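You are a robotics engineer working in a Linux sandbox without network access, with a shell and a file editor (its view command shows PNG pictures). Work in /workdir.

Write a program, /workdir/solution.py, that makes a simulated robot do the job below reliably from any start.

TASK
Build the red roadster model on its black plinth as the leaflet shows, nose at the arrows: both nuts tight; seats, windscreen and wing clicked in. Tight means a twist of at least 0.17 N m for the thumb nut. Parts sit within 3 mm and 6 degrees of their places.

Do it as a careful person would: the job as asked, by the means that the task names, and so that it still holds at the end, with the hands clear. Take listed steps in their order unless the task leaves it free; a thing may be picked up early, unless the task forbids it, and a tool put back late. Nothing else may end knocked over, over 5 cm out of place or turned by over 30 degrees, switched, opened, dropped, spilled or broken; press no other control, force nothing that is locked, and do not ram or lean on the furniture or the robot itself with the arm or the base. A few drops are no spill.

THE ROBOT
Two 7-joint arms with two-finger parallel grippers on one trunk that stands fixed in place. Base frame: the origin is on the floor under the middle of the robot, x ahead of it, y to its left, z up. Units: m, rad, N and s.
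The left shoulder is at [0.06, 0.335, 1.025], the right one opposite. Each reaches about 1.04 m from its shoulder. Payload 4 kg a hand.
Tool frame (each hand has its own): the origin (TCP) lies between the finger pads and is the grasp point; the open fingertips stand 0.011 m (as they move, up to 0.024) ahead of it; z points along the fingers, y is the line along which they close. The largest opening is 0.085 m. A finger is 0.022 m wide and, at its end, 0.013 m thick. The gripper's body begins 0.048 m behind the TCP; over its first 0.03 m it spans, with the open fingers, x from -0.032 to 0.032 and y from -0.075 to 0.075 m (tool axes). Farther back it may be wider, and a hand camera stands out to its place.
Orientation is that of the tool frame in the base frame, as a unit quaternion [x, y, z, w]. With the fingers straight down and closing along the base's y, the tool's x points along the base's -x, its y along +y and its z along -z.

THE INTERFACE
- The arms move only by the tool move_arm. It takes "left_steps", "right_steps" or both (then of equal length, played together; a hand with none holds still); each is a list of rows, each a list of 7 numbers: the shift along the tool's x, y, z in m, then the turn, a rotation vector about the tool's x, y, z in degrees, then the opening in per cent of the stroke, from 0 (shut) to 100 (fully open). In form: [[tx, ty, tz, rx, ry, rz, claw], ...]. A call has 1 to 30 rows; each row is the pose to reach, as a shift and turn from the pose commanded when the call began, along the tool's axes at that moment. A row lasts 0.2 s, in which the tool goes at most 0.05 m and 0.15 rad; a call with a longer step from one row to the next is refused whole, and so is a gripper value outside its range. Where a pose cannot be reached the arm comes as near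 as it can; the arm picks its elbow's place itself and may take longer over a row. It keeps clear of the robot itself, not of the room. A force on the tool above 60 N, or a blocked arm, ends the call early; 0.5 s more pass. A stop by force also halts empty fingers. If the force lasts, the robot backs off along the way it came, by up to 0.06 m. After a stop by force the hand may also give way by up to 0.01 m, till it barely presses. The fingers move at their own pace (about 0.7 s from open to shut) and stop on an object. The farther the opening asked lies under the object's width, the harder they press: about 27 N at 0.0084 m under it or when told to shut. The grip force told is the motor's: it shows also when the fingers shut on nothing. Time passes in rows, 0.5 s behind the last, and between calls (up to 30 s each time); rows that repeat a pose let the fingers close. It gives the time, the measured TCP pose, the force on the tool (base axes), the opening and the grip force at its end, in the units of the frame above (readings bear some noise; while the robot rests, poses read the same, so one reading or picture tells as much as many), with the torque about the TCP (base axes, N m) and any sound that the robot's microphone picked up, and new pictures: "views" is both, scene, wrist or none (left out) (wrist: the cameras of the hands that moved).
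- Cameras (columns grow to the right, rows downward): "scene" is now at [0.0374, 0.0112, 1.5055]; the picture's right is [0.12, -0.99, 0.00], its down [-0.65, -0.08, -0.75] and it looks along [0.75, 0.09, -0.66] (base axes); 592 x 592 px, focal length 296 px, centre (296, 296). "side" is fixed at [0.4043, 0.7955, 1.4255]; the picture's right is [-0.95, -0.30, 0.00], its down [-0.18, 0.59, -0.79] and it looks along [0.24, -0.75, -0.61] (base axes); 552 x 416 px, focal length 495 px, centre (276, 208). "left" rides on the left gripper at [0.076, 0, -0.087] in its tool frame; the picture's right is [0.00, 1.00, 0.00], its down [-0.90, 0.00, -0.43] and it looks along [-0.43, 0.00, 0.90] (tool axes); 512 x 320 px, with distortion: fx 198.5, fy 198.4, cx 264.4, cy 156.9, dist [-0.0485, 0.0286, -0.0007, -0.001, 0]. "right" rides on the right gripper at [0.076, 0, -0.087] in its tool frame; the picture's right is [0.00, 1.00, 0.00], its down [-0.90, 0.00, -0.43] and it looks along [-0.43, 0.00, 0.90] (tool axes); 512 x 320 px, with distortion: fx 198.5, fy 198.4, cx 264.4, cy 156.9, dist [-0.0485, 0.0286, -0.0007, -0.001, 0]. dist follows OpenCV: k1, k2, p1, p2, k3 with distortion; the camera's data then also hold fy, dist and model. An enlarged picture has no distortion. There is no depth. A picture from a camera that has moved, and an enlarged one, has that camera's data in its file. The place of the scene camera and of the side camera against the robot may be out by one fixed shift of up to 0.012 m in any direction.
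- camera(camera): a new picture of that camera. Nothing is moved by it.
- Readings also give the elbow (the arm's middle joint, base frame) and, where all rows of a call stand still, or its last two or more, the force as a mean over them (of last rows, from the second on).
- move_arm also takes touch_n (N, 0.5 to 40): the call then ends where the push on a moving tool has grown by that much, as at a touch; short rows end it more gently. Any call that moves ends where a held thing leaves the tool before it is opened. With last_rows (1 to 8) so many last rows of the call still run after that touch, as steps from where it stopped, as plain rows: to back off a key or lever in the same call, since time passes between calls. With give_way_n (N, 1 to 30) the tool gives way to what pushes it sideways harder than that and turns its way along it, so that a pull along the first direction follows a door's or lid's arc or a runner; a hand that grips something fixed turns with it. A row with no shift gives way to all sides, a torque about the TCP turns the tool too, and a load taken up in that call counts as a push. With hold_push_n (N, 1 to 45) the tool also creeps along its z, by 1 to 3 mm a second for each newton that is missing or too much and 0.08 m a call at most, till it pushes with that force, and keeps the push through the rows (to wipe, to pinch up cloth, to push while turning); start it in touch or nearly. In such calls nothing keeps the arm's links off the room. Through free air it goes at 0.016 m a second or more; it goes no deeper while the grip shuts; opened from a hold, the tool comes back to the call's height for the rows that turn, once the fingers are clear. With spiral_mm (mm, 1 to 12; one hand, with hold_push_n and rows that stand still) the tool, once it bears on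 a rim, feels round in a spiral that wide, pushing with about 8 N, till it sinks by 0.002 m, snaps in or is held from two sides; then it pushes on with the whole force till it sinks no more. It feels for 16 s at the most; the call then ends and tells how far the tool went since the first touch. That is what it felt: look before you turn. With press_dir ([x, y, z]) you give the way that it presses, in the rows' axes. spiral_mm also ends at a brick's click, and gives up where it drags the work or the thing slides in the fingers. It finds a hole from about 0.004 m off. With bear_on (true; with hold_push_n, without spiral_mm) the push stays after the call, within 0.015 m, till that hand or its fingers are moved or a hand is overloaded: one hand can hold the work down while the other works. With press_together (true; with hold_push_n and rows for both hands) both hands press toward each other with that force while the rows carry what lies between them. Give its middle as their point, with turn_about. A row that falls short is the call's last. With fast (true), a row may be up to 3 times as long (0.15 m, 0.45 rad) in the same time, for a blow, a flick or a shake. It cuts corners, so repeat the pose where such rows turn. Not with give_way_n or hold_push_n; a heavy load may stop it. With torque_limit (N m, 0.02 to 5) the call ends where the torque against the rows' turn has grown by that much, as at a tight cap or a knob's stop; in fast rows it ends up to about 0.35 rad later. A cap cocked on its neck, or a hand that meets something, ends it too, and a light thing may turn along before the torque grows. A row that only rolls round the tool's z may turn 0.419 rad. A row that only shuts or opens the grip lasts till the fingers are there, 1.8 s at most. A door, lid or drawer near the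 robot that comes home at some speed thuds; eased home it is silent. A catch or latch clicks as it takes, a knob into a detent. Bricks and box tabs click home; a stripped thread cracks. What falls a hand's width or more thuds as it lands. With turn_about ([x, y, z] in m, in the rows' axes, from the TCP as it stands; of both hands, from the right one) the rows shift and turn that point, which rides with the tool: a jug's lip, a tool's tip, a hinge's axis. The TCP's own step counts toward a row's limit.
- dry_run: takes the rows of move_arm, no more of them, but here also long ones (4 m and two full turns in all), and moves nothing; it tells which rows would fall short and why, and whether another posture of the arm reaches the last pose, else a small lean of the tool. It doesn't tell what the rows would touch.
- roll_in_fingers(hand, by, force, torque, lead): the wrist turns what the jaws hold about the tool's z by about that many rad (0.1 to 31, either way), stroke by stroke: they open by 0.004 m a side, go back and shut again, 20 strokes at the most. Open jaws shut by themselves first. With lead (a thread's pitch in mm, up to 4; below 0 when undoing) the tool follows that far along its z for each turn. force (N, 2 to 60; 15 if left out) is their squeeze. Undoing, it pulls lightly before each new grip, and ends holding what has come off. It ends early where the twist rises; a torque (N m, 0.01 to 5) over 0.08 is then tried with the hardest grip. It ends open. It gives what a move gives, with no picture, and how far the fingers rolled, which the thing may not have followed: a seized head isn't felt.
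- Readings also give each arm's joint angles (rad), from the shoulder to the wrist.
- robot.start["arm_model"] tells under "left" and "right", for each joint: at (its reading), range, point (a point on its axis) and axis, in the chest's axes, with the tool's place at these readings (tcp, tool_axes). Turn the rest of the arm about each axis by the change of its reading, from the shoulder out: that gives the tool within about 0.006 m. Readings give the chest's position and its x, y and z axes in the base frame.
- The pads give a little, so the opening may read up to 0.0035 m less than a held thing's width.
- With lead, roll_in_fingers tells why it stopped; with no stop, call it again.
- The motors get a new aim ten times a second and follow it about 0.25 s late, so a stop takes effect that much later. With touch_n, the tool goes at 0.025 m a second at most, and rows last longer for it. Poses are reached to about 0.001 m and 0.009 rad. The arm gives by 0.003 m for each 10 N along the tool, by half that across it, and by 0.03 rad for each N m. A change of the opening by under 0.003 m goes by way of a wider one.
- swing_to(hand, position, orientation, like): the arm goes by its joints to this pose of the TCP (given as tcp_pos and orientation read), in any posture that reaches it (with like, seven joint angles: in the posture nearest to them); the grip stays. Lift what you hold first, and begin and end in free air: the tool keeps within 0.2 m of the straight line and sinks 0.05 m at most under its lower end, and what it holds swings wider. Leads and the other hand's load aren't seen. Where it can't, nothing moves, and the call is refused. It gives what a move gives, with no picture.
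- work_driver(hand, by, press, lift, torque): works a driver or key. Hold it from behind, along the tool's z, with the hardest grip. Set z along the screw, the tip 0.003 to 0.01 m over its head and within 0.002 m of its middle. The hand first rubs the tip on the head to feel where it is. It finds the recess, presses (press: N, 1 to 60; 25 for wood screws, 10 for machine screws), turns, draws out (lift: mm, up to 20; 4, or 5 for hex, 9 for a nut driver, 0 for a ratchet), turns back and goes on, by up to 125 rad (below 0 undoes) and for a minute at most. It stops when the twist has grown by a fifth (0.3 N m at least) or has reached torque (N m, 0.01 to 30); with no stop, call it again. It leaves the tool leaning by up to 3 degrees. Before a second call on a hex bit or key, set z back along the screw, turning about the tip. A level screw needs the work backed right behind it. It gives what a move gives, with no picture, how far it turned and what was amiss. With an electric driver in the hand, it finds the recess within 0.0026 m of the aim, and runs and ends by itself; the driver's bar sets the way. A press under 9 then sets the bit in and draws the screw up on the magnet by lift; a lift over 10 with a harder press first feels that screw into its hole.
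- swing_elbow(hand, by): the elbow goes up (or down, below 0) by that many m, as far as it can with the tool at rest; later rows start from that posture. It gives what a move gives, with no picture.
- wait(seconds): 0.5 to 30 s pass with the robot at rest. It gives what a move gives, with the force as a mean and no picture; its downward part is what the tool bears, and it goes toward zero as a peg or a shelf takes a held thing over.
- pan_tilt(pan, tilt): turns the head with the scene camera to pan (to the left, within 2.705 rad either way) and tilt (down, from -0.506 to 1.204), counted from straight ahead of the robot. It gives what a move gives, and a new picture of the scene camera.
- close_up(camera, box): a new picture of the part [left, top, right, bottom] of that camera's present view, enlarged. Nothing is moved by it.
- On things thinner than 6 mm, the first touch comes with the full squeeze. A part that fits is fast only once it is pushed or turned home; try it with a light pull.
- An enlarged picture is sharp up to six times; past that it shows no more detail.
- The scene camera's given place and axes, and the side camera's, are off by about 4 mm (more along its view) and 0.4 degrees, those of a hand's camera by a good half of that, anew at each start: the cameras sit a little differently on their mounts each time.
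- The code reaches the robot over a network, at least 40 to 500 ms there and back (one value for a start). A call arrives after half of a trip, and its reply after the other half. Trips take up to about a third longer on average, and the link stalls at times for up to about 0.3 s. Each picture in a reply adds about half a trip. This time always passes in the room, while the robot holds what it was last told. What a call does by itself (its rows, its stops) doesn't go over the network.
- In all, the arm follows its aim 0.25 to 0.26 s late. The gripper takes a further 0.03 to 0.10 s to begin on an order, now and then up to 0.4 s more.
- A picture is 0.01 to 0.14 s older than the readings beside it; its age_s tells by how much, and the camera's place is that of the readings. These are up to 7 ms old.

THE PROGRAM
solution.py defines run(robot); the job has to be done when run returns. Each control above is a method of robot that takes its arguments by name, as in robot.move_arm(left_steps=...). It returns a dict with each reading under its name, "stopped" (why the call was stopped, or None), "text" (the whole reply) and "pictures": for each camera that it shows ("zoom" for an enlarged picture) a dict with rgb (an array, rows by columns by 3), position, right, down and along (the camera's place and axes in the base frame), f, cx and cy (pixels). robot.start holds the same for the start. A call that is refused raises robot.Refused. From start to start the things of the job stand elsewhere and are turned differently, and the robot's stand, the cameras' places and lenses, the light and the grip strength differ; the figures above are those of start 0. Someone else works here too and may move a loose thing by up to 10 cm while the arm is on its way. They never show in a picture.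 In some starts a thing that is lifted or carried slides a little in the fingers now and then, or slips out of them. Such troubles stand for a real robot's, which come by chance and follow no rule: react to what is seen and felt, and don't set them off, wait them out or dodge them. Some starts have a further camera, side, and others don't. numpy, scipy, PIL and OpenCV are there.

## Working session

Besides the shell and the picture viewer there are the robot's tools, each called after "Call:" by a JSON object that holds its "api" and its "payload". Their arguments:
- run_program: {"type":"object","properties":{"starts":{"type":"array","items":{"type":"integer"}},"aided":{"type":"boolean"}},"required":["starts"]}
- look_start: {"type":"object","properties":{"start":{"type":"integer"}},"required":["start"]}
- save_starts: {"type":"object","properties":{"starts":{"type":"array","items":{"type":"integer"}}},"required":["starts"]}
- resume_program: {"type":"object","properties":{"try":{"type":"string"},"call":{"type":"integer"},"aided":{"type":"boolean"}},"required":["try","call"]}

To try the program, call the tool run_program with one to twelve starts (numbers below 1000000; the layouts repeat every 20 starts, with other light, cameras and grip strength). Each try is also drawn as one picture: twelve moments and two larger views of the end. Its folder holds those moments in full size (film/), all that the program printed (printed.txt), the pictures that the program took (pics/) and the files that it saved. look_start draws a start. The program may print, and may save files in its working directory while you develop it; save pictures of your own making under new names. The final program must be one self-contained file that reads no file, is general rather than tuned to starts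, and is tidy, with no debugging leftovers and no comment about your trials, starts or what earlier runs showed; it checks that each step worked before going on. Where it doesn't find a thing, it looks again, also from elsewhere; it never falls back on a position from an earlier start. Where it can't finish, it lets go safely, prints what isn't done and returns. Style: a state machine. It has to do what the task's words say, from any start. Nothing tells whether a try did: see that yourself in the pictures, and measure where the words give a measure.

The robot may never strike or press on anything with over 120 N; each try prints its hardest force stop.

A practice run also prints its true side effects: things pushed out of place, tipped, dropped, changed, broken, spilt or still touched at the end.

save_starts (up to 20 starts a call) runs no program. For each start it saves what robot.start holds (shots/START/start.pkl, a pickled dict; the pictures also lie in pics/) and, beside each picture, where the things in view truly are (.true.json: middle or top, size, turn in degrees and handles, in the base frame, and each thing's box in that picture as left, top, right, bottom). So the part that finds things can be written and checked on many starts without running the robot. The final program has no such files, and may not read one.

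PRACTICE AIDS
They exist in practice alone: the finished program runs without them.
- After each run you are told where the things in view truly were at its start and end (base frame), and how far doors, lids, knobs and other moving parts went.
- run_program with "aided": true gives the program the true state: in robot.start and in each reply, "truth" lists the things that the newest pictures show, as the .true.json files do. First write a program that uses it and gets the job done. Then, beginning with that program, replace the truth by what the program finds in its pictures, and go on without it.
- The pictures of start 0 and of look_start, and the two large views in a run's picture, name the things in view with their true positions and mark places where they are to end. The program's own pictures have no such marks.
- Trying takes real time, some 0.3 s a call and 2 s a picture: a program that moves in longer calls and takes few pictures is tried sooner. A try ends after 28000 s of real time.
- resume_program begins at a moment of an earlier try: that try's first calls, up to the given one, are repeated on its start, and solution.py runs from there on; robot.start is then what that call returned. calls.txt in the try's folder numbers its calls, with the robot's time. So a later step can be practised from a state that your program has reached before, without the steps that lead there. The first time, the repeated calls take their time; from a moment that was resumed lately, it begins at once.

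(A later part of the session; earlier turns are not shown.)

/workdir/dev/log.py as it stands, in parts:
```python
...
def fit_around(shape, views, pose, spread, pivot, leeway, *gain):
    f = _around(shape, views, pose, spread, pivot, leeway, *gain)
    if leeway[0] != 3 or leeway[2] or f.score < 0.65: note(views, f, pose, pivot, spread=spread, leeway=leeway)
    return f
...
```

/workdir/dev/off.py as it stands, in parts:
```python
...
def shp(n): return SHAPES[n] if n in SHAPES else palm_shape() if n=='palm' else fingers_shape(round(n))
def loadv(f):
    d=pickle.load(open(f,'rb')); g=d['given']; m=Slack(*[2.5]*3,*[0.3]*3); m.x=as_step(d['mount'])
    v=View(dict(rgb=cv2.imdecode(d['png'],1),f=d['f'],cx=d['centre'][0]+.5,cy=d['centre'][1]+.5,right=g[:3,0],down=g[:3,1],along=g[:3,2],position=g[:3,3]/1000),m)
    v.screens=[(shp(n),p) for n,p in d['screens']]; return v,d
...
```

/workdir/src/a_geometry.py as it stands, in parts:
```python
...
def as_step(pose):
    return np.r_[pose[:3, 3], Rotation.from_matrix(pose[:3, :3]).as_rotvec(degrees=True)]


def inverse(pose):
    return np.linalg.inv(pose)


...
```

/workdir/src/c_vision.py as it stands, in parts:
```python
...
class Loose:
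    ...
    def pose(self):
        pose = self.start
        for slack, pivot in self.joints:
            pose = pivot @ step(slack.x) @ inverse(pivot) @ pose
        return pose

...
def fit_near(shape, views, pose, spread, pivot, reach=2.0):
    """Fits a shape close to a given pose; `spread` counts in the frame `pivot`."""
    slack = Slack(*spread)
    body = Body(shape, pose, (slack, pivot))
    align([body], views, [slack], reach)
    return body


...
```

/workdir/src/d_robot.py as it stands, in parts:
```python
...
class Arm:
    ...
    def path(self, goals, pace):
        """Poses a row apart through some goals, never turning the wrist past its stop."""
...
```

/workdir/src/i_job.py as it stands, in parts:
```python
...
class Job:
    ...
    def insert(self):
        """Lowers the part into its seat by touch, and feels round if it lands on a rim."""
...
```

```bash
cd /workdir; grep -n -B14 "gone into" runs/019_start128/log.txt runs/019_start125/log.txt | cut -c1-260
```

```text
runs/019_start128/log.txt-182-  f035_centre_console_bring centre console 0.77/348 moved [ 0.18  0.84  0.08  0.01 -0.15 -0.58]
runs/019_start128/log.txt-183-  f036_centre_console_bring centre console 0.77/349 moved [ 0.03  0.27 -0.03 -0.03  0.02  0.03]
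runs/019_start128/log.txt-184-    car moved [0.73 0.2  0.19] vs target [-0.61 -0.17 59.43 -0.09 -0.02  0.71] off 0.7 mean 0.78 low []
runs/019_start128/log.txt-185- > insert #211 0s 912s real
runs/019_start128/log.txt-186-   .#212 r  [597.7  30.  861.5] F [ 0.3 -0.2  0.3] M [-0.01, 0.02, -0.01] open 11.9  J[30, 56, -8, 52, 7, 73, 52]
runs/019_start128/log.txt-187-    #213 r touch_n=5 [598.   30.4 810.1] F [-0.7  0.3  0.1] M [0.02, 0.0, 0.0] open 11.9 gap [-0.05 -0.33  7.83 -0.08 -0.02 -0.26] 
runs/019_start128/log.txt-188-    #214 r touch_n=5 [598.5  30.3 807.9] F [ 0.  -0.8  0.3] M [0.0, -0.02, 0.02] open 11.9 gap [-0.14 -0.82  5.63 -0.08 -0.02 -0.1 ] stopped in row 9 (right hand): TOUCH 
runs/019_start128/log.txt-189-    #215 r touch_n=5 [597.7  30.3 802. ] F [ 0.5 -1.3  2.4] M [0.04, 0.01, -0.01] open 11.9 gap [-0.12 -0.02 -0.27 -0.08 -0.02 -0.26] 
runs/019_start128/log.txt-190-    #216 r hold_push_n=8 [597.7  30.4 802. ] F [-1.2 -3.5  7.6] M [-0.04, 0.06, 0.0] open 11.9 gap [ 0.07 -0.11 -0.25 -0.25 -0.18 -0.26] 
runs/019_start128/log.txt-191-    #217 r  [597.7  30.4 802. ] F [-0.1 -0.7  4.8] M [0.03, 0.03, -0.05] open 11.9 gap [ 0.07 -0.11 -0.25 -0.25 -0.18 -0.26] 
runs/019_start128/log.txt-192- > release #217 384s 944s real
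runs/019_start128/log.txt-193-  f037_centre_console_release centre console 0.78/82 moved [-4.96  0.13  5.67  0.06 -1.43  0.34]
runs/019_start128/log.txt-194-  f038_centre_console_release centre console 0.79/82 moved [ 0.07  0.11  0.19 -0.01 -0.05  0.01]
runs/019_start128/log.txt-195-    car moved [ 0.07 -0.33 -0.12] vs target [-5.26 -0.24 -5.66 -0.21  1.22 -0.36] off 4.8 mean 0.82 low []
runs/019_start128/log.txt:196:centre console: it hasn't gone into its seat
--
runs/019_start128/log.txt-202-   .#223 l  [381.2  91.4 907.3] F [ 0.6  0.3 -0.2] M [0.02, -0.01, 0.01] open 85.2  J[97, 18, 59, 134, -8, 10, -107]
runs/019_start128/log.txt-203-  f039_centre_console_bring centre console 0.80/350 moved [ 4.61  0.41 -5.52 -0.1   1.39 -0.38]
runs/019_start128/log.txt-204-  f040_centre_console_bring centre console 0.81/350 moved [ 0.1   0.21  0.2   0.02 -0.11  0.04]
runs/019_start128/log.txt-205-    car moved [0.03 0.33 0.08] vs target [ 5.69 -1.73 65.54  0.38 -1.29  0.87] off 5.6 mean 0.78 low []
runs/019_start128/log.txt-206- > insert #226 0s 990s real
runs/019_start128/log.txt-207-   .#227 r  [597.   30.6 868.3] F [ 0.9  0.  -0.5] M [-0.01, 0.01, -0.02] open 11.9  J[30, 55, -9, 51, 8, 74, 52]
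runs/019_start128/log.txt-208-    #228 r touch_n=5 [596.2  29.5 811.9] F [-0.1 -0.4  1.1] M [0.01, -0.01, -0.02] open 11.9 gap [-1.26  0.34  9.74 -0.1   0.17  0.06] 
runs/019_start128/log.txt-209-    #229 r touch_n=5 [596.6  29.9 801.9] F [ 0.6 -0.2  0.9] M [0.01, -0.03, -0.03] open 11.9 gap [-0.68  0.01 -0.24 -0.02 -0.07  0.06] stopped in row 15 (right hand): TOUCH 
runs/019_start128/log.txt-210-    #230 r hold_push_n=8 [596.8  30.1 801.8] F [-1.6 -1.9  7.6] M [0.08, 0.01, 0.01] open 11.9 gap [-0.39 -0.19 -0.33 -0.02 -0.24  0.06] 
runs/019_start128/log.txt-211-    #231 r  [596.9  30.2 801.8] F [-2.2 -1.9  6. ] M [0.05, 0.01, 0.01] open 11.9 gap [-0.33 -0.24 -0.34  0.06 -0.15  0.06] 
runs/019_start128/log.txt-212- > release #231 419s 1015s real
runs/019_start128/log.txt-213-  f041_centre_console_release centre console 0.76/82 moved [-4.47 -0.14  5.27 -0.03 -1.11  0.41]
runs/019_start128/log.txt-214-  f042_centre_console_release centre console 0.74/87 moved [-0.04  0.13 -0.12  0.    0.02  0.01]
runs/019_start128/log.txt-215-    car moved [ 0.06 -0.34 -0.13] vs target [-5.18  0.12 -5.53  0.04  0.99 -0.62] off 4.8 mean 0.82 low []
runs/019_start128/log.txt:216:centre console: it hasn't gone into its seat
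--
runs/019_start125/log.txt-460-   .#422 r  [ 684.1 -179.3  943.7] F [0.7 0.4 0.2] M [-0.02, 0.04, -0.01] open 85.1  J[0, 65, -10, 23, -17, 103, 26]
runs/019_start125/log.txt-461-  f089_left_flank_bring left flank 0.66/777 moved [ 0.46 -0.99 -0.14 -4.02 -0.14 -0.44]
runs/019_start125/log.txt-462-  f090_left_flank_bring left flank 0.66/774 moved [ 0.16  0.01 -0.26 -0.04  0.04  0.06]
runs/019_start125/log.txt-463-    car moved [-0.04  0.01 -0.06] vs target [ 0.89  2.15 63.46  4.35 -0.13  0.49] off 3.5 mean 0.80 low ['left seat 0.50/183']
runs/019_start125/log.txt-464- > insert #432 0s 2447s real
runs/019_start125/log.txt-465-   .#433 l  [542.2  40.2 875.3] F [-0.1 -0.5 -1.7] M [0.03, 0.02, 0.03] open 12.4  J[45, 44, 27, 76, -21, 64, 75]
runs/019_start125/log.txt-466-    #434 l touch_n=5 [543.5  39.3 823.2] F [-1.3  0.7 -2.6] M [0.03, 0.05, -0.09] open 12.4 gap [ 0.35  0.74 11.82  0.05 -0.05 -0.07] 
runs/019_start125/log.txt-467-    #435 l touch_n=5 [543.7  39.5 810.1] F [-2.5  0.4  1.9] M [-0.06, -0.09, -0.18] open 12.4 gap [ 0.63  0.33 -1.06 -0.19  0.03  0.1 ] 
runs/019_start125/log.txt-468-    #436 l hold_push_n=8 [543.7  39.5 810.1] F [-2.5  0.7  5.7] M [0.09, -0.1, -0.16] open 12.4 gap [ 0.63  0.33 -1.06 -0.19  0.03  0.1 ] 
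runs/019_start125/log.txt-469-    #437 l  [543.8  39.5 810.1] F [-2.1  2.1  4.4] M [-0.02, -0.11, -0.18] open 12.4 gap [ 0.63  0.23 -1.06 -0.19  0.03  0.1 ] 
runs/019_start125/log.txt-470- > release #437 1229s 2484s real
runs/019_start125/log.txt-471-  f091_left_flank_release left flank 0.60/406 moved [ 1.52 -0.98  2.01 -1.13  3.19 -0.48]
runs/019_start125/log.txt-472-  f092_left_flank_release left flank 0.62/381 moved [ 0.41  0.42 -0.93  0.53 -0.14 -0.15]
runs/019_start125/log.txt-473-    car moved [-0.23 -0.32 -0.02] vs target [-1.27  0.59 -5.21  1.43  3.03  0.27] off 5.4 mean 0.77 low []
runs/019_start125/log.txt:474:left flank: it hasn't gone into its seat
```

```bash
cd /workdir; cat > /tmp/rel.py <<'E'
import sys; sys.path.insert(0,'/workdir/dev')
from off import *
for pat in ['runs/019_start128/f037*','runs/019_start128/f041*','runs/019_start125/f091*']+sorted(set(f[:-6] for f in glob.glob('runs/019_*/f0*flank_release_0.pkl')))+sorted(set(f[:-6] for f in glob.glob('runs/019_*/f0*console_release_0.pkl'))):
    fs=sorted(glob.glob(pat.rstrip('*')+'*.pkl'))
    vs,ds=zip(*[loadv(f) for f in fs]); d=ds[0]
    if 'spread' not in d: continue
    sh=shp(d['shape'])
    near=fit_near(sh,vs,d['prior'],d['spread'],d['pivot'])
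    far=fit_around(sh,vs,d['prior'],d['spread'],d['pivot'],d['leeway'],0)
    mv=lambda f: as_step(inverse(d['pivot'])@f.pose@inverse(d['prior'])@d['pivot'])
    print(pat[5:],'near %.2f/%d'%(near.worth,near.count),mv(near),'far %.2f/%d'%(far.worth,far.count),mv(far),'ratio %.2f'%(far.worth/near.worth))
E
python3 /tmp/rel.py
```

```text
019_start128/f037* near 0.64/104 [-0.48  0.55  0.13  0.14  0.35  0.24] far 0.70/82 [-4.96  0.13  5.67  0.06 -1.43  0.34] ratio 1.10
019_start128/f041* near 0.62/104 [-0.3   0.24  0.26  0.09 -0.02  0.29] far 0.68/82 [-4.47 -0.14  5.27 -0.03 -1.11  0.41] ratio 1.10
019_start125/f091* near 0.56/508 [ 1.68 -0.86 -2.2  -0.86  0.25 -0.43] far 0.59/406 [ 1.49 -0.98  1.92 -1.17  3.13 -0.46] ratio 1.05
019_start120/f098_left_flank_release near 0.66/481 [ 0.22  0.65 -0.76 -1.16  0.08 -0.19] far 0.66/481 [ 0.22  0.65 -0.76 -1.16  0.08 -0.19] ratio 1.00
019_start121/f099_left_flank_release near 0.50/437 [-0.45  0.23 -0.03 -1.05  0.12 -0.42] far 0.64/459 [ 2.06  0.32 -1.   -1.45 -1.72  0.14] ratio 1.28
019_start122/f091_left_flank_release near 0.66/447 [ 1.37  0.04 -1.36 -0.47  0.38 -0.45] far 0.66/443 [ 1.36  0.03 -1.25 -0.47  0.46 -0.45] ratio 1.01
019_start122/f099_right_flank_release near 0.60/412 [ 0.59  0.52 -0.78 -1.12  0.04 -0.33] far 0.61/375 [ 0.46  0.37 -0.08 -0.88  0.55 -0.25] ratio 1.00
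019_start123/f095_left_flank_release near 0.70/487 [ 0.65  0.53 -1.2  -1.28  0.34 -0.32] far 0.70/487 [ 0.65  0.53 -1.2  -1.28  0.34 -0.32] ratio 1.00
019_start124/f095_left_flank_release near 0.60/486 [ 0.56 -0.46 -1.72 -1.7   0.38 -0.13] far 0.60/487 [ 0.57 -0.49 -1.72 -1.66  0.37 -0.12] ratio 1.00
019_start125/f091_left_flank_release near 0.56/508 [ 1.68 -0.86 -2.2  -0.86  0.25 -0.43] far 0.59/406 [ 1.49 -0.98  1.92 -1.17  3.13 -0.46] ratio 1.05
019_start125/f095_left_flank_release near 0.68/456 [ 1.15 -0.06 -1.61 -0.31  0.49 -0.51] far 0.68/456 [ 1.15 -0.06 -1.61 -0.31  0.49 -0.51] ratio 1.00
019_start126/f091_left_flank_release near 0.62/511 [ 0.74  0.51 -0.89 -0.92  0.19 -0.37] far 0.62/511 [ 0.74  0.51 -0.89 -0.92  0.19 -0.37] ratio 1.00
019_start126/f099_right_flank_release near 0.65/399 [-0.72 -0.23 -0.41  0.1  -0.03 -0.13] far 0.65/399 [-0.72 -0.23 -0.41  0.1  -0.03 -0.13] ratio 1.00
019_start127/f091_left_flank_release near 0.72/425 [ 0.56  0.09 -0.97 -0.78 -0.17 -0.21] far 0.72/425 [ 0.56  0.09 -0.97 -0.78 -0.17 -0.21] ratio 1.00
019_start127/f099_right_flank_release near 0.67/415 [ 0.21 -0.04 -0.23 -1.16  0.55 -0.26] far 0.67/415 [ 0.21 -0.04 -0.23 -1.16  0.55 -0.26] ratio 1.00
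019_start128/f099_left_flank_release near 0.62/521 [ 0.45  0.47 -1.32 -1.51  0.33 -0.32] far 0.62/521 [ 0.45  0.47 -1.32 -1.51  0.33 -0.32] ratio 1.00
019_start129/f091_left_flank_release near 0.66/473 [-0.21  0.51 -0.89 -0.68  0.06 -0.17] far 0.67/471 [-0.22  0.51 -0.89 -0.7   0.06 -0.16] ratio 1.00
019_start129/f099_right_flank_release near 0.61/337 [-0.53 -0.02  0.67 -0.49  0.37 -0.39] far 0.61/343 [-0.54 -0.04  0.7  -0.41  0.4  -0.39] ratio 1.00
019_start131/f091_left_flank_release near 0.62/524 [ 0.73 -0.26 -1.34 -0.55  0.26 -0.45] far 0.62/524 [ 0.73 -0.26 -1.34 -0.53  0.27 -0.46] ratio 1.00
019_start120/f041_centre_console_release near 0.70/111 [-0.38 -0.42  0.32  0.16  0.84  0.42] far 0.70/110 [-0.37 -0.42  0.31  0.09  0.88  0.4 ] ratio 1.01
019_start121/f045_centre_console_release near 0.67/109 [ 0.43 -0.19  0.28  0.16  0.76  0.22] far 0.68/108 [ 0.32 -0.19  0.41  0.17  0.75  0.2 ] ratio 1.00
019_start122/f037_centre_console_release near 0.61/102 [ 0.1   0.6  -0.11  0.29  0.59  0.44] far 0.50/121 [ 5.25  0.83 -5.57 -0.02  0.86  0.38] ratio 0.82
019_start123/f037_centre_console_release near 0.67/87 [-1.74 -0.01  1.35 -0.07  1.11  0.29] far 0.68/87 [-1.79 -0.03  1.4  -0.06  1.24  0.35] ratio 1.02
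019_start124/f041_centre_console_release near 0.68/106 [-0.2   0.27 -0.16 -0.01  0.71  0.05] far 0.69/105 [-0.15  0.26 -0.22 -0.03  0.74  0.02] ratio 1.00
019_start125/f037_centre_console_release near 0.64/101 [-0.17  0.33 -0.62 -0.08  0.35  0.3 ] far 0.63/101 [-0.14  0.33 -0.65 -0.1   0.34  0.29] ratio 0.99
019_start126/f037_centre_console_release near 0.70/104 [-0.23 -0.5   0.11  0.3   0.85  0.51] far 0.72/94 [-6.54 -0.24  8.82  0.1  -2.66  0.42] ratio 1.02
019_start127/f037_centre_console_release near 0.57/119 [-0.24 -0.84 -0.58 -0.22  0.7  -0.22] far 0.57/119 [-0.24 -0.84 -0.58 -0.22  0.7  -0.22] ratio 1.00
019_start128/f037_centre_console_release near 0.64/104 [-0.48  0.55  0.13  0.14  0.35  0.24] far 0.70/82 [-4.96  0.13  5.67  0.06 -1.43  0.34] ratio 1.10
019_start128/f041_centre_console_release near 0.62/104 [-0.3   0.24  0.26  0.09 -0.02  0.29] far 0.68/82 [-4.47 -0.14  5.27 -0.03 -1.11  0.41] ratio 1.10
019_start128/f045_centre_console_release near 0.63/103 [-0.43  0.02  0.18  0.01  0.65  0.38] far 0.63/102 [-0.49  0.01  0.22  0.01  0.7   0.39] ratio 1.00
019_start129/f037_centre_console_release near 0.55/102 [-0.15  0.6   0.39  0.15 -2.26  0.41] far 0.61/102 [-1.66  0.48  1.02  0.08  0.12  0.4 ] ratio 1.11
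019_start130/f040_centre_console_release near 0.66/91 [-0.1   0.25  0.1   0.2  -1.38  0.27] far 0.68/93 [-1.56  0.12  0.81 -0.01  0.73  0.19] ratio 1.04
019_start131/f037_centre_console_release near 0.69/91 [-1.04  0.24  0.62 -0.02  0.56 -0.07] far 0.68/91 [-1.09  0.25  0.69 -0.01  0.56 -0.07] ratio 0.99
```

```bash
cd /workdir; cat src/d_robot.py; cat src/g_work.py
```

```text
# ---------------------------------------------------------------------------------------------
# The robot
# ---------------------------------------------------------------------------------------------

FULLY_OPEN = 85.0
WRIST_TO_TCP, UPPER_ARM, FOREARM = 309.5, 421.0, 314.0
LONGEST_REACH, WIDEST_TWIST, SHARPEST_BEND = 727.0, 140.0, 108.0
HANGING = turn(x=180)


class Setback(Exception):
    """A step has not worked out."""


class Link:
    """The robot's controls and latest readings, and what was heard of the catches.

    `catches` is how many of them hold, and `snapped` tells that one has taken lately.
    """

    def __init__(self, robot):
        self.robot, self.readings, self.catches, self.snapped = robot, dict(robot.start), 0, False

    def call(self, control, **arguments):
        try:
            reply = getattr(self.robot, control)(**arguments)
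        except self.robot.Refused as refusal:
            raise Setback(f"{control} was refused: {refusal}") from refusal
        self.readings.update(reply)
        heard = reply.get("heard") or ""
        snaps = heard.count("snap") + heard.count("click")
        self.catches += snaps - heard.count("pop")
        self.snapped |= snaps > 0
        return reply


class Camera:
    """A camera that rides on something; `mount` is how far its given pose is off."""

    def __init__(self, link, name, carrier, doubt):
        picture = link.readings["pictures"][name]
        self.link, self.name, self.carrier = link, name, carrier
        self.eye = inverse(carrier.pose) @ camera_pose(picture)
        self.mount = Slack(*np.repeat(doubt, 3))
        self.f, self.centre = picture["f"], np.array([picture["cx"], picture["cy"]])
        self.bulge = picture.get("dist", (0, 0))[:2]
        self.size = np.array(picture["rgb"].shape[1::-1])

    @property
    def pose(self):
        return self.carrier.pose @ self.eye @ step(self.mount.x)

    def look(self, points, detail):
        """A view of some points with at least `detail` pixels to the mm, if the lens allows."""
        local = carry(inverse(self.pose), points)
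        depth = np.maximum(local[:, 2:], 30.0)
        rays = local[:, :2] / depth
        off = np.minimum((rays ** 2).sum(1, keepdims=True), 2.0)
        uv = rays * (1 + self.bulge[0] * off + self.bulge[1] * off ** 2) * self.f + self.centre
        low, high = uv.min(0).clip(0, self.size - 20), uv.max(0).clip(20, self.size)
        extent = np.maximum(high - low, 1) / self.size
        counts = np.ceil(extent * np.clip(detail * np.median(depth) / self.f, 1, 5.5) - 0.02)
        counts = np.maximum(counts, 1).astype(int)
        span = self.size * np.clip(np.max(extent / (0.94 * counts + 0.06)), 1 / 6, 1)
        tiles = []
        for place in itertools.product(*map(range, counts)):
            middle = (low + high) / 2 + 0.94 * span * (place - (counts - 1) / 2)
            corner = (middle - span / 2).clip(0, self.size - span)
            window = [int(round(edge)) for edge in (*corner, *(corner + span))]
            reply = self.link.call("close_up", camera=self.name, box=window)
            tiles.append(reply["pictures"]["zoom"])
        return View(stitch(tiles), self.mount)


class Head:
    """The head with the scene camera."""

    def __init__(self, link):
        self.link, self.pose = link, camera_pose(link.readings["pictures"]["scene"])
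        self.camera = Camera(link, "scene", self, (6.0, 0.4))

    def turn_to(self, pan, tilt):
        """Turns the head, and gives its whole view."""
        reply = self.link.call("pan_tilt", pan=float(np.radians(pan)), tilt=float(np.radians(tilt)))
        self.pose = camera_pose(reply["pictures"]["scene"])
        return View(reply["pictures"]["scene"], self.camera.mount)


def bend(a, b):
    """The shortest turn from one direction to another, as a rotation vector."""
    axis = np.cross(a, b)
    return unit(axis) * np.degrees(np.arctan2(np.linalg.norm(axis), np.dot(a, b)))


def attitude(pose):
    """A tool's lean from hanging straight down, as a rotation vector, and the heading of its x."""
    lean = bend(-UP, pose[:3, 2])
    return lean, heading(turn(*-lean)[:3, :3] @ pose[:3, 0])


def tool_pose(position, lean, yaw):
    return shift(*position) @ turn(*lean) @ turn(z=yaw) @ HANGING


def wrapped(angle):
    return (angle + 180) % 360 - 180


class Arm:
    """An arm with its gripper and camera.

    Rows count from the pose last commanded, which the tool meets only to within the steps of
    its motors. So that pose is kept in `order`, and drawn towards the readings as they come.
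    `aim` is the opening asked of the fingers, and `load` the width of what they should hold.
    An arm is `cramped` once a row has fallen short, and `easy` is a posture that leaves it room.
    """

    def __init__(self, link, name):
        self.link, self.name, self.side = link, name, 1 if name == "left" else -1
        model, chest = link.readings["arm_model"][name], link.readings["chest position"]
        self.shoulder = 1000 * (np.array(chest) + model["point"][1])
        self.wrist_way = -np.sign(np.dot(model["axis"][6], model["tool_axes"][2]))
        self.camera = Camera(link, name, self, (2.5, 0.3))
        self.order, self.trust, self.aim, self.load = self.pose, 1.0, FULLY_OPEN, 0.0
        self.cramped, self.easy = False, None

    def reading(self, what):
        return self.link.readings[f"{self.name}_{what}"]

    @property
    def pose(self):
        return frame(Rotation.from_quat(self.reading("orientation")).as_matrix(),
                     1000 * np.array(self.reading("tcp_pos")))

    @property
    def opening(self):
        return 1000 * self.reading("opening")

    @property
    def force(self):
        return np.array(self.reading("contact_force"))

    @property
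    def holding(self):
        return self.opening > 0.45 * self.load > 0

    def hand(self):
        """The hand as it stands now, as shapes with their poses."""
        return [(fingers_shape(round(self.opening)), self.pose), (palm_shape(), self.pose)]

    def span(self, pose):
        """The line from the shoulder to the wrist."""
        return carry(pose, (0, 0, -WRIST_TO_TCP)) - self.shoulder

    def twist(self, pose):
        """How far the wrist is turned from having its camera face away from the shoulder."""
        return wrapped(attitude(pose)[1] - heading(self.span(pose)))

    def reaches(self, pose):
        span = self.span(pose)
        length = np.linalg.norm(span)
        if not 300 < length < LONGEST_REACH or abs(self.twist(pose)) > WIDEST_TWIST:
            return False
        along = (length ** 2 + FOREARM ** 2 - UPPER_ARM ** 2) / (2 * length)
        upward = unit(UP - span * span[2] / length ** 2)
        forearm = unit(span / length * along - upward * np.sqrt(FOREARM ** 2 - along ** 2))
        return forearm @ pose[:3, 2] > np.cos(np.radians(SHARPEST_BEND))

    def strain(self, pose):
        """How awkward a pose is for the arm; about 1 near each of its limits."""
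        return (self.twist(pose) / WIDEST_TWIST) ** 4 + np.exp(
            (np.linalg.norm(self.span(pose)) - LONGEST_REACH) / 20)

    def within_reach(self, pose):
        """The pose itself, or one drawn level towards the shoulder if it lies too far."""
        span = self.span(pose)
        excess = np.linalg.norm(span[:2]) - np.sqrt((LONGEST_REACH + 1) ** 2 - span[2] ** 2)
        return shift(*(-max(excess, 0) * unit(span[:2]))) @ pose

    def vantage(self, point, bearing, tilt, distance, yaw, aside=0.0):
        """The pose in which the camera sees a point from some bearing and tilt off the vertical.

        `aside` sets the point off the middle of the picture, so that the hand need lean less.
        """
        sight = -(turn(z=bearing) @ turn(y=tilt))[:3, 2]
        hanging = turn(z=yaw) @ HANGING
        lean = bend(hanging[:3, :3] @ (-0.25, aside, 1), sight)
        return tool_pose(point - distance * sight, lean, yaw) @ shift(*-self.camera.eye[:3, 3])

    def path(self, goals, pace):
        """Poses a row apart through some goals, never turning the wrist past its stop."""
        here, poses = self.order, []
        joint = self.wrist_way * np.degrees(self.reading("joint angles")[6])
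        twist = joint + wrapped(self.twist(here) - joint)
        for goal in goals:
            (lean, yaw), (to_lean, to_yaw) = attitude(here), attitude(goal)
            swing = wrapped(to_yaw - yaw)
            sweep = wrapped(heading(self.span(goal)) - heading(self.span(here)))
            if abs(swing) > 30:
                unwound = self.twist(goal) - twist + sweep
                swing = unwound + wrapped(swing - unwound)
            way = goal[:3, 3] - here[:3, 3]
            angle = np.linalg.norm(to_lean - lean) + abs(swing)
            rows = max(np.linalg.norm(way) / pace, angle / min(pace, 8))
            paces = np.ones(int(np.ceil(rows)) + 1 if rows > 1 else 1)
            paces[[0, -1]] = 0.5
            poses += [tool_pose(here[:3, 3] + share * way, lean + share * (to_lean - lean),
                                yaw + share * swing) for share in np.cumsum(paces) / paces.sum()]
            here, twist = goal, twist + swing - sweep
        return [self.within_reach(pose) for pose in poses]

    def play(self, poses, **options):
        """Runs through poses, one to a row, and tells whether a touch ended that early."""
        for first in range(0, len(poses), 30):
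            chunk, start = poses[first:first + 30], self.order
            steps = [as_step(inverse(start) @ pose) for pose in chunk]
            rows = [[*map(float, six[:3] / 1000), *map(float, six[3:]), 100 * self.aim / FULLY_OPEN]
                    for six in steps]
            reply = self.link.call("move_arm", **{f"{self.name}_steps": rows}, **options)
            self.order, stopped = chunk[-1], reply["stopped"]
            self.cramped |= "out of reach" in reply["text"]
            if stopped or "hold_push_n" in options:
                self.recount()
            if self.load and not self.holding:
                raise Setback("it has left the fingers")
            if stopped and not options:
                raise Setback(stopped)
            if stopped or "hold_push_n" in options:
                return True
        self.follow(sum(apart(start, self.order)))
        return False

    def follow(self, moved):
        """Draws the order towards the reading, the more so the less it can be trusted."""
        miss = as_step(inverse(self.order) @ self.pose)
        if np.linalg.norm(self.force) > 2.5:
            return
        if np.linalg.norm(miss) > 3:
            self.recount()
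        elif moved > 2:
            self.trust = 1 + 1 / (1 / self.trust + (moved / 300) ** 2 + 0.02)
            self.order = self.order @ step(miss / self.trust)

    def recount(self):
        """Takes the order anew from the readings, where the robot has changed it by itself."""
        force, along = self.force, self.pose[:3, 2]
        given = 0.15 * (force + (force @ along) * along) * (np.linalg.norm(force) > 2)
        self.order, self.trust = shift(*-given) @ self.pose, 1.0

    def move(self, *goals, pace=40.0, rest=1, **options):
        poses = self.path(goals, pace)
        return self.play(poses + poses[-1:] * rest, **options)

    def uncramp(self, goal):
        """Swings to a pose in free air, in the posture nearest to the easy one."""
        self.cramped = False
        self.link.call("swing_to", hand=self.name, position=list(map(float, goal[:3, 3] / 1000)),
                       orientation=list(map(float, Rotation.from_matrix(goal[:3, :3]).as_quat())),
                       like=self.easy)
        self.recount()

    def set_fingers(self, opening):
        self.aim = float(np.clip(opening, 0, FULLY_OPEN))
        self.play([self.order])

    def press(self, way, force, rows=8, **options):
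        """Pushes along a direction of the base frame with some force, and eases off."""
        way = [float(share) for share in way @ self.order[:3, :3]]
        self.play([self.order] * rows, hold_push_n=force, press_dir=way, **options)
        self.move(self.pose)


# ---------------------------------------------------------------------------------------------
# The workplace
# ---------------------------------------------------------------------------------------------

LOOKS_RIGHT = 0.5


@dataclass(eq=False)
class Grasp:
    """A way for an arm to take a part; `hold` is then the part's pose in the tool frame.

    `likeness` turns the part, as it is known, into the one of its like poses that this counts
    from. `margin` is the room left round the hand, and a shallow grasp must feel for the floor.
    """
    arm: Arm
    grip: Grip
    hold: np.ndarray
    cost: float = 0.0
    cant: float = 0.0
    margin: float = 0.3
    shallow: bool = False
    likeness: np.ndarray = field(default_factory=shift)

    @property
    def entry(self):
        """The tool's pose on the part as the fingers close."""
        pivot = shift(z=fingertip(self.grip.width) - self.grip.pivot)
        return self.likeness @ inverse(self.hold) @ pivot @ turn(x=self.cant) @ inverse(pivot)

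    @property
    def opening(self):
        return min(self.grip.width + self.grip.play * (1 + abs(self.cant) / 22), FULLY_OPEN)


def cheapest(grasps):
    return sorted(grasps, key=lambda grasp: grasp.cost)


class Workplace:
    """What is known of the things on the board, and of the room that they leave."""

    def __init__(self, robot):
        self.link = Link(robot)
        self.arms, self.head = [Arm(self.link, name) for name in ("left", "right")], Head(self.link)
        self.plinth, self.parts = roadster()
        self.stands, self.outline = {}, None

    @property
    def board(self):
        """The height of the board."""
        return (self.plinth.pose @ inverse(self.plinth.kind.rest))[2, 3]

    def other(self, arm):
        return self.arms[arm is self.arms[0]]

    def things(self, *but):
        """The shapes and poses of all known things, but for some parts or kinds' stands."""
        known = [(part.shape, part.pose) for part in (self.plinth, *self.parts)
                 if part.known and part not in but]
        return known + [(kind.stand, pose) for kind, pose in self.stands.items() if kind not in but]

    def ceiling(self):
        """The height of the highest thing that no hand holds."""
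        held = [part for part in self.parts if part.base in self.arms]
        return max(carry(pose, shape.hull)[:, 2].max() for shape, pose in self.things(*held))

    def spots(self):
        """Points all over the board, and how much room there is round each."""
        corner, sides = self.outline[0], self.outline[[1, 3]] - self.outline[0]
        runs = np.array(list(itertools.product(np.linspace(0.02, 0.98, 45), repeat=2)))
        spots = corner + runs @ sides
        inward = ((0.5 - abs(runs - 0.5)) * np.linalg.norm(sides, axis=1)).min(axis=1)
        gaps = [shape.gap(carry(inverse(pose), spots + 10 * UP)) for shape, pose in self.things()]
        return spots, np.min([inward, *gaps], axis=0)

    def slab(self):
        """The board as a shape with its pose, a little smaller than it is seen."""
        top = 0.96 * self.outline + 0.04 * self.outline.mean(axis=0) - 2 * UP
        return Shape([Solid(np.vstack([top, top - 60 * UP]), WOOD)], spacing=10), shift()

    def beside_board(self, point):
        """How far a point lies outside the board's outline."""
        return -cv2.pointPolygonTest(self.outline[:, :2].astype(np.float32), point[:2], True)

    def floor(self, part):
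        """The height of the board, or of the table where a part has fallen on that."""
        fallen = self.beside_board(part.centre) > 15
        return carry(part.pose, part.shape.hull)[:, 2].min() if fallen else self.board

    def room(self, tool, opening, things, floor=None):
        """How far a hand at some pose is from the floor and from some things."""
        least = np.inf
        for shape, margin in ((fingers_shape(round(opening)), 0), (palm_shape(), 4)):
            gaps = [clearance(shape, tool, *thing) for thing in things]
            gaps.append(carry(tool, shape.hull)[:, 2].min() - (floor or self.board))
            least = min(least, min(gaps) - margin)
        return least

    def way_free(self, tool, opening, things, floor=None, margin=0.3):
        """Whether a hand can come to a pose along its fingers."""
        return all(self.room(tool @ shift(z=-back), opening, things, floor) > margin + back / 15
                   for back in (0, 4, 8, 14, 22, 32))

    def stand_off(self, arm, tool):
        """The nearest pose behind a tool's from which the open hand can look on."""
        poses = [tool @ shift(z=-back) for back in (55, 70, 85, 100)]
        things = self.things() + self.other(arm).hand()
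        return next((pose for pose in poses if self.room(pose, FULLY_OPEN, things) > 3), poses[-1])

    def travel(self, arm, goal):
        """Goes up, across above everything, and down to a goal."""
        load = [carry(part.offset, part.shape.hull) for part in self.parts if part.base is arm]
        points = np.vstack([fingers_shape(round(arm.opening)).hull, palm_shape().hull, *load])
        hanging = min((points @ pose[2, :3]).min() for pose in arm.path([goal], 40))
        level = self.ceiling() + 18 - hanging
        above = [shift(z=max(level - pose[2, 3], 0)) @ pose for pose in (arm.order, goal)]
        arm.move(*above, goal, pace=25 if load else 40, rest=2)

    def park(self, arm):
        """Takes an arm to the side, out of the way of the other and of the head's view."""
        goal = tool_pose(arm.shoulder + (400, arm.side * 130, 0), (0, 0, 0), -arm.side * 80)
        if apart(arm.pose, goal)[0] > 20:
            arm.move(shift(z=max(goal[2, 3] - 75 - arm.pose[2, 3], 0)) @ arm.order, goal)
        arm.easy = arm.easy or list(arm.reading("joint angles"))
        if arm.cramped:
            arm.uncramp(goal)

    def let_go(self, arm):
        """Opens a hand a little, draws it back along its fingers, and then opens it wide."""
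        arm.load = 0.0
        arm.set_fingers(max(arm.opening + 4.5, arm.aim))
        clear = self.stand_off(arm, arm.order)
        if arm.move(arm.order @ shift(z=-35), pace=5, touch_n=8):
            raise Setback("the fingers catch on something")
        arm.move(clear)
        arm.set_fingers(FULLY_OPEN)

    def put_down(self, part):
        """Sets what a hand holds down where the board is barest."""
        arm, (spots, room) = part.base, self.spots()
        self.park(self.other(arm))
        low = np.vstack([carry(part.pose, part.shape.hull),
                         *(carry(pose, shape.hull) for shape, pose in arm.hand())])[:, 2].min()
        goals = (shift(*(spot - (*part.centre[:2], low))) @ arm.order
                 for spot in spots[np.argsort(abs(spots[:, 1] - arm.shoulder[1]) / 12 - room)])
        goal = next(filter(arm.reaches, goals), None)
        if goal is None:
            raise Setback("there is nowhere to put it down")
        self.travel(arm, shift(z=60) @ goal)
        arm.move(shift(z=-5) @ goal, pace=4, touch_n=4)
        part.forget()
        self.let_go(arm)


class Planner:
    """Finds grasps for which there is room, both where a part lies and at its seat."""

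    def __init__(self, work):
        self.work = work

    def fitting_grasps(self, part):
        """The ways to hold a part in which an arm reaches its seat, with room or without."""
        rolls = (0,) if part.thread else (0, 5, 10, 15, 20, 26, 35, 45, 55)
        for (rank, grip), roll, flip, likeness, arm in itertools.product(
                enumerate(part.kind.grips), {*rolls, *(-roll for roll in rolls)}, (0, 180),
                part.kind.likenesses, self.work.arms):
            raised = -11 * np.sin(np.radians(abs(roll))) * grip.tool(0, 0)[:3, 2]
            tool = likeness @ shift(*raised) @ grip.tool(roll, flip)
            if arm.reaches(part.target @ tool):
                cost = 0.3 * rank + abs(roll) / 25 + 2 * arm.strain(part.target @ tool)
                yield Grasp(arm, grip, inverse(tool), cost)

    def spare_grasps(self, part):
        """The ways to pick up a part, however it lies, with room or without."""
        floor = self.work.floor(part)
        for grip, roll, flip, likeness in itertools.product(
                part.kind.spares + part.kind.grips, range(0, 360, 15), (0, 180),
                part.kind.likenesses):
            lean = np.linalg.norm(attitude(part.pose @ likeness @ grip.tool(roll, flip))[0])
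            for deeper, arm in itertools.product((8, 4, 1, -1.5) * int(lean < 50), self.work.arms):
                tool = likeness @ grip.tool(roll, flip, deeper)
                gap = self.work.room(part.pose @ tool, grip.width, [], floor)
                if (deeper > 3 or gap < 3.5) and arm.reaches(part.pose @ tool):
                    cost = lean / 30 - deeper / 8 + arm.strain(part.pose @ tool)
                    yield Grasp(arm, grip, inverse(tool), cost, shallow=deeper < 3)

    def can_pick(self, part, grasp, allowance=0.0):
        work, tool, floor = self.work, part.pose @ grasp.entry, self.work.floor(part)
        margin = grasp.margin - allowance
        return (work.room(tool, grasp.grip.width, work.things(part), floor) > margin - 0.3
                and work.way_free(tool, grasp.opening, work.things(), floor, margin))

    def can_seat(self, part, grasp, margin=0.3):
        tool = part.target @ inverse(grasp.hold)
        return grasp.arm.reaches(tool) and self.work.way_free(
            tool, grasp.grip.width + 6, self.work.things(part), margin=margin)

    def can_meet(self, part, first, second, margin=1.5):
        """Whether the second hand can come to a part and the first go, without their touching."""
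        aloft = shift(z=self.work.board + 1000)
        giver, taker = aloft @ inverse(first.hold), aloft @ second.entry
        coming = taker, second.opening, giver, first.grip.width
        going = giver, first.grip.width + 6, taker, second.grip.width
        for tool, opening, still, width in (coming, going):
            hand = [(fingers_shape(round(width)), still), (palm_shape(), still)]
            if not self.work.way_free(tool, opening, hand, margin=margin):
                return False
        return self.work.way_free(taker, second.opening, [(part.shape, aloft)], margin=margin - 1.5)

    def best_grasp(self, part):
        """One hand is best; two are better than one that must brush past something."""
        return (self.direct_grasp(part, 0.3) or self.direct_grasp(part, -0.7)
                or self.first_of_two(part) or self.direct_grasp(part, -2.0))

    def direct_grasp(self, part, margin):
        """The easiest grasp by which one hand takes a part from where it lies to its seat."""
        choices = []
        for grasp, likeness in itertools.product(self.fitting_grasps(part), part.kind.likenesses):
            arm, grip = grasp.arm, grasp.grip
            turned = part.kind.turns == 2 and (part.pose @ likeness)[:3, 0] @ part.target[:3, 0] < 0
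            for cant in {*grip.cants, *(-cant for cant in grip.cants)}:
                choice = replace(grasp, cant=cant, likeness=likeness, margin=margin)
                pick = part.pose @ choice.entry
                if pick[2, 2] < -0.45 and arm.reaches(pick):
                    choice.cost += (abs(cant) / 5 + 3 * turned + arm.strain(pick)
                                    + abs(pick[1, 3] - arm.shoulder[1]) / 1000)
                    narrow = replace(choice, grip=replace(grip, play=5.0), cost=choice.cost + 2)
                    choices += [choice, narrow] if grip.play > 6 else [choice]
        return next((grasp for grasp in cheapest(choices)
                     if self.can_pick(part, grasp) and self.can_seat(part, grasp)), None)

    def relay(self, part, firsts):
        """Of some grasps, the first that the other hand can relieve; how, and at what pose."""
        seconds = [replace(grasp, likeness=likeness)
                   for grasp in cheapest(self.fitting_grasps(part)) if self.can_seat(part, grasp)
                   for likeness in part.kind.likenesses]
        for first in itertools.islice(firsts, 60):
            for second in seconds:
                if second.arm is not first.arm and self.can_meet(part, first, second):
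                    meeting = self.meeting(first, second)
                    if meeting is not None:
                        return first, second, meeting
        return None

    def first_of_two(self, part):
        """A grasp that picks a part up for the other hand to take it over."""
        spares = cheapest(self.spare_grasps(part))
        relay = self.relay(part, (grasp for grasp in spares if self.can_pick(part, grasp)))
        return relay and relay[0]

    def meeting(self, first, second):
        """The pose of a part at which two hands, each from its own side, hold it most easily."""
        work, choices = self.work, []
        tools = {first.arm: inverse(first.hold), second.arm: second.entry}
        left, right = (carry(tools[arm], (0, 0, -WRIST_TO_TCP)) for arm in work.arms)
        level = turn(*bend(left - right, Y)) @ shift(*-second.entry[:3, 3])
        ahead = np.mean([arm.shoulder for arm in work.arms], axis=0) + (560, 0, 0)
        rolls = range(0, 360, 15)
        for aside, swing, roll in itertools.product((170, -170, 0), (0, 30, -30), rolls):
            spot = shift(ahead[0], ahead[1] + aside, work.ceiling() + 110)
            pose = spot @ turn(z=swing) @ turn(y=roll) @ level
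            hands = [(arm, pose @ tool) for arm, tool in tools.items()]
            if all(tool[2, 2] < 0.1 and arm.reaches(tool) for arm, tool in hands):
                choices.append((sum(arm.strain(tool) + tool[2, 2] for arm, tool in hands), pose))
        return min(choices, key=lambda choice: choice[0])[1] if choices else None
```

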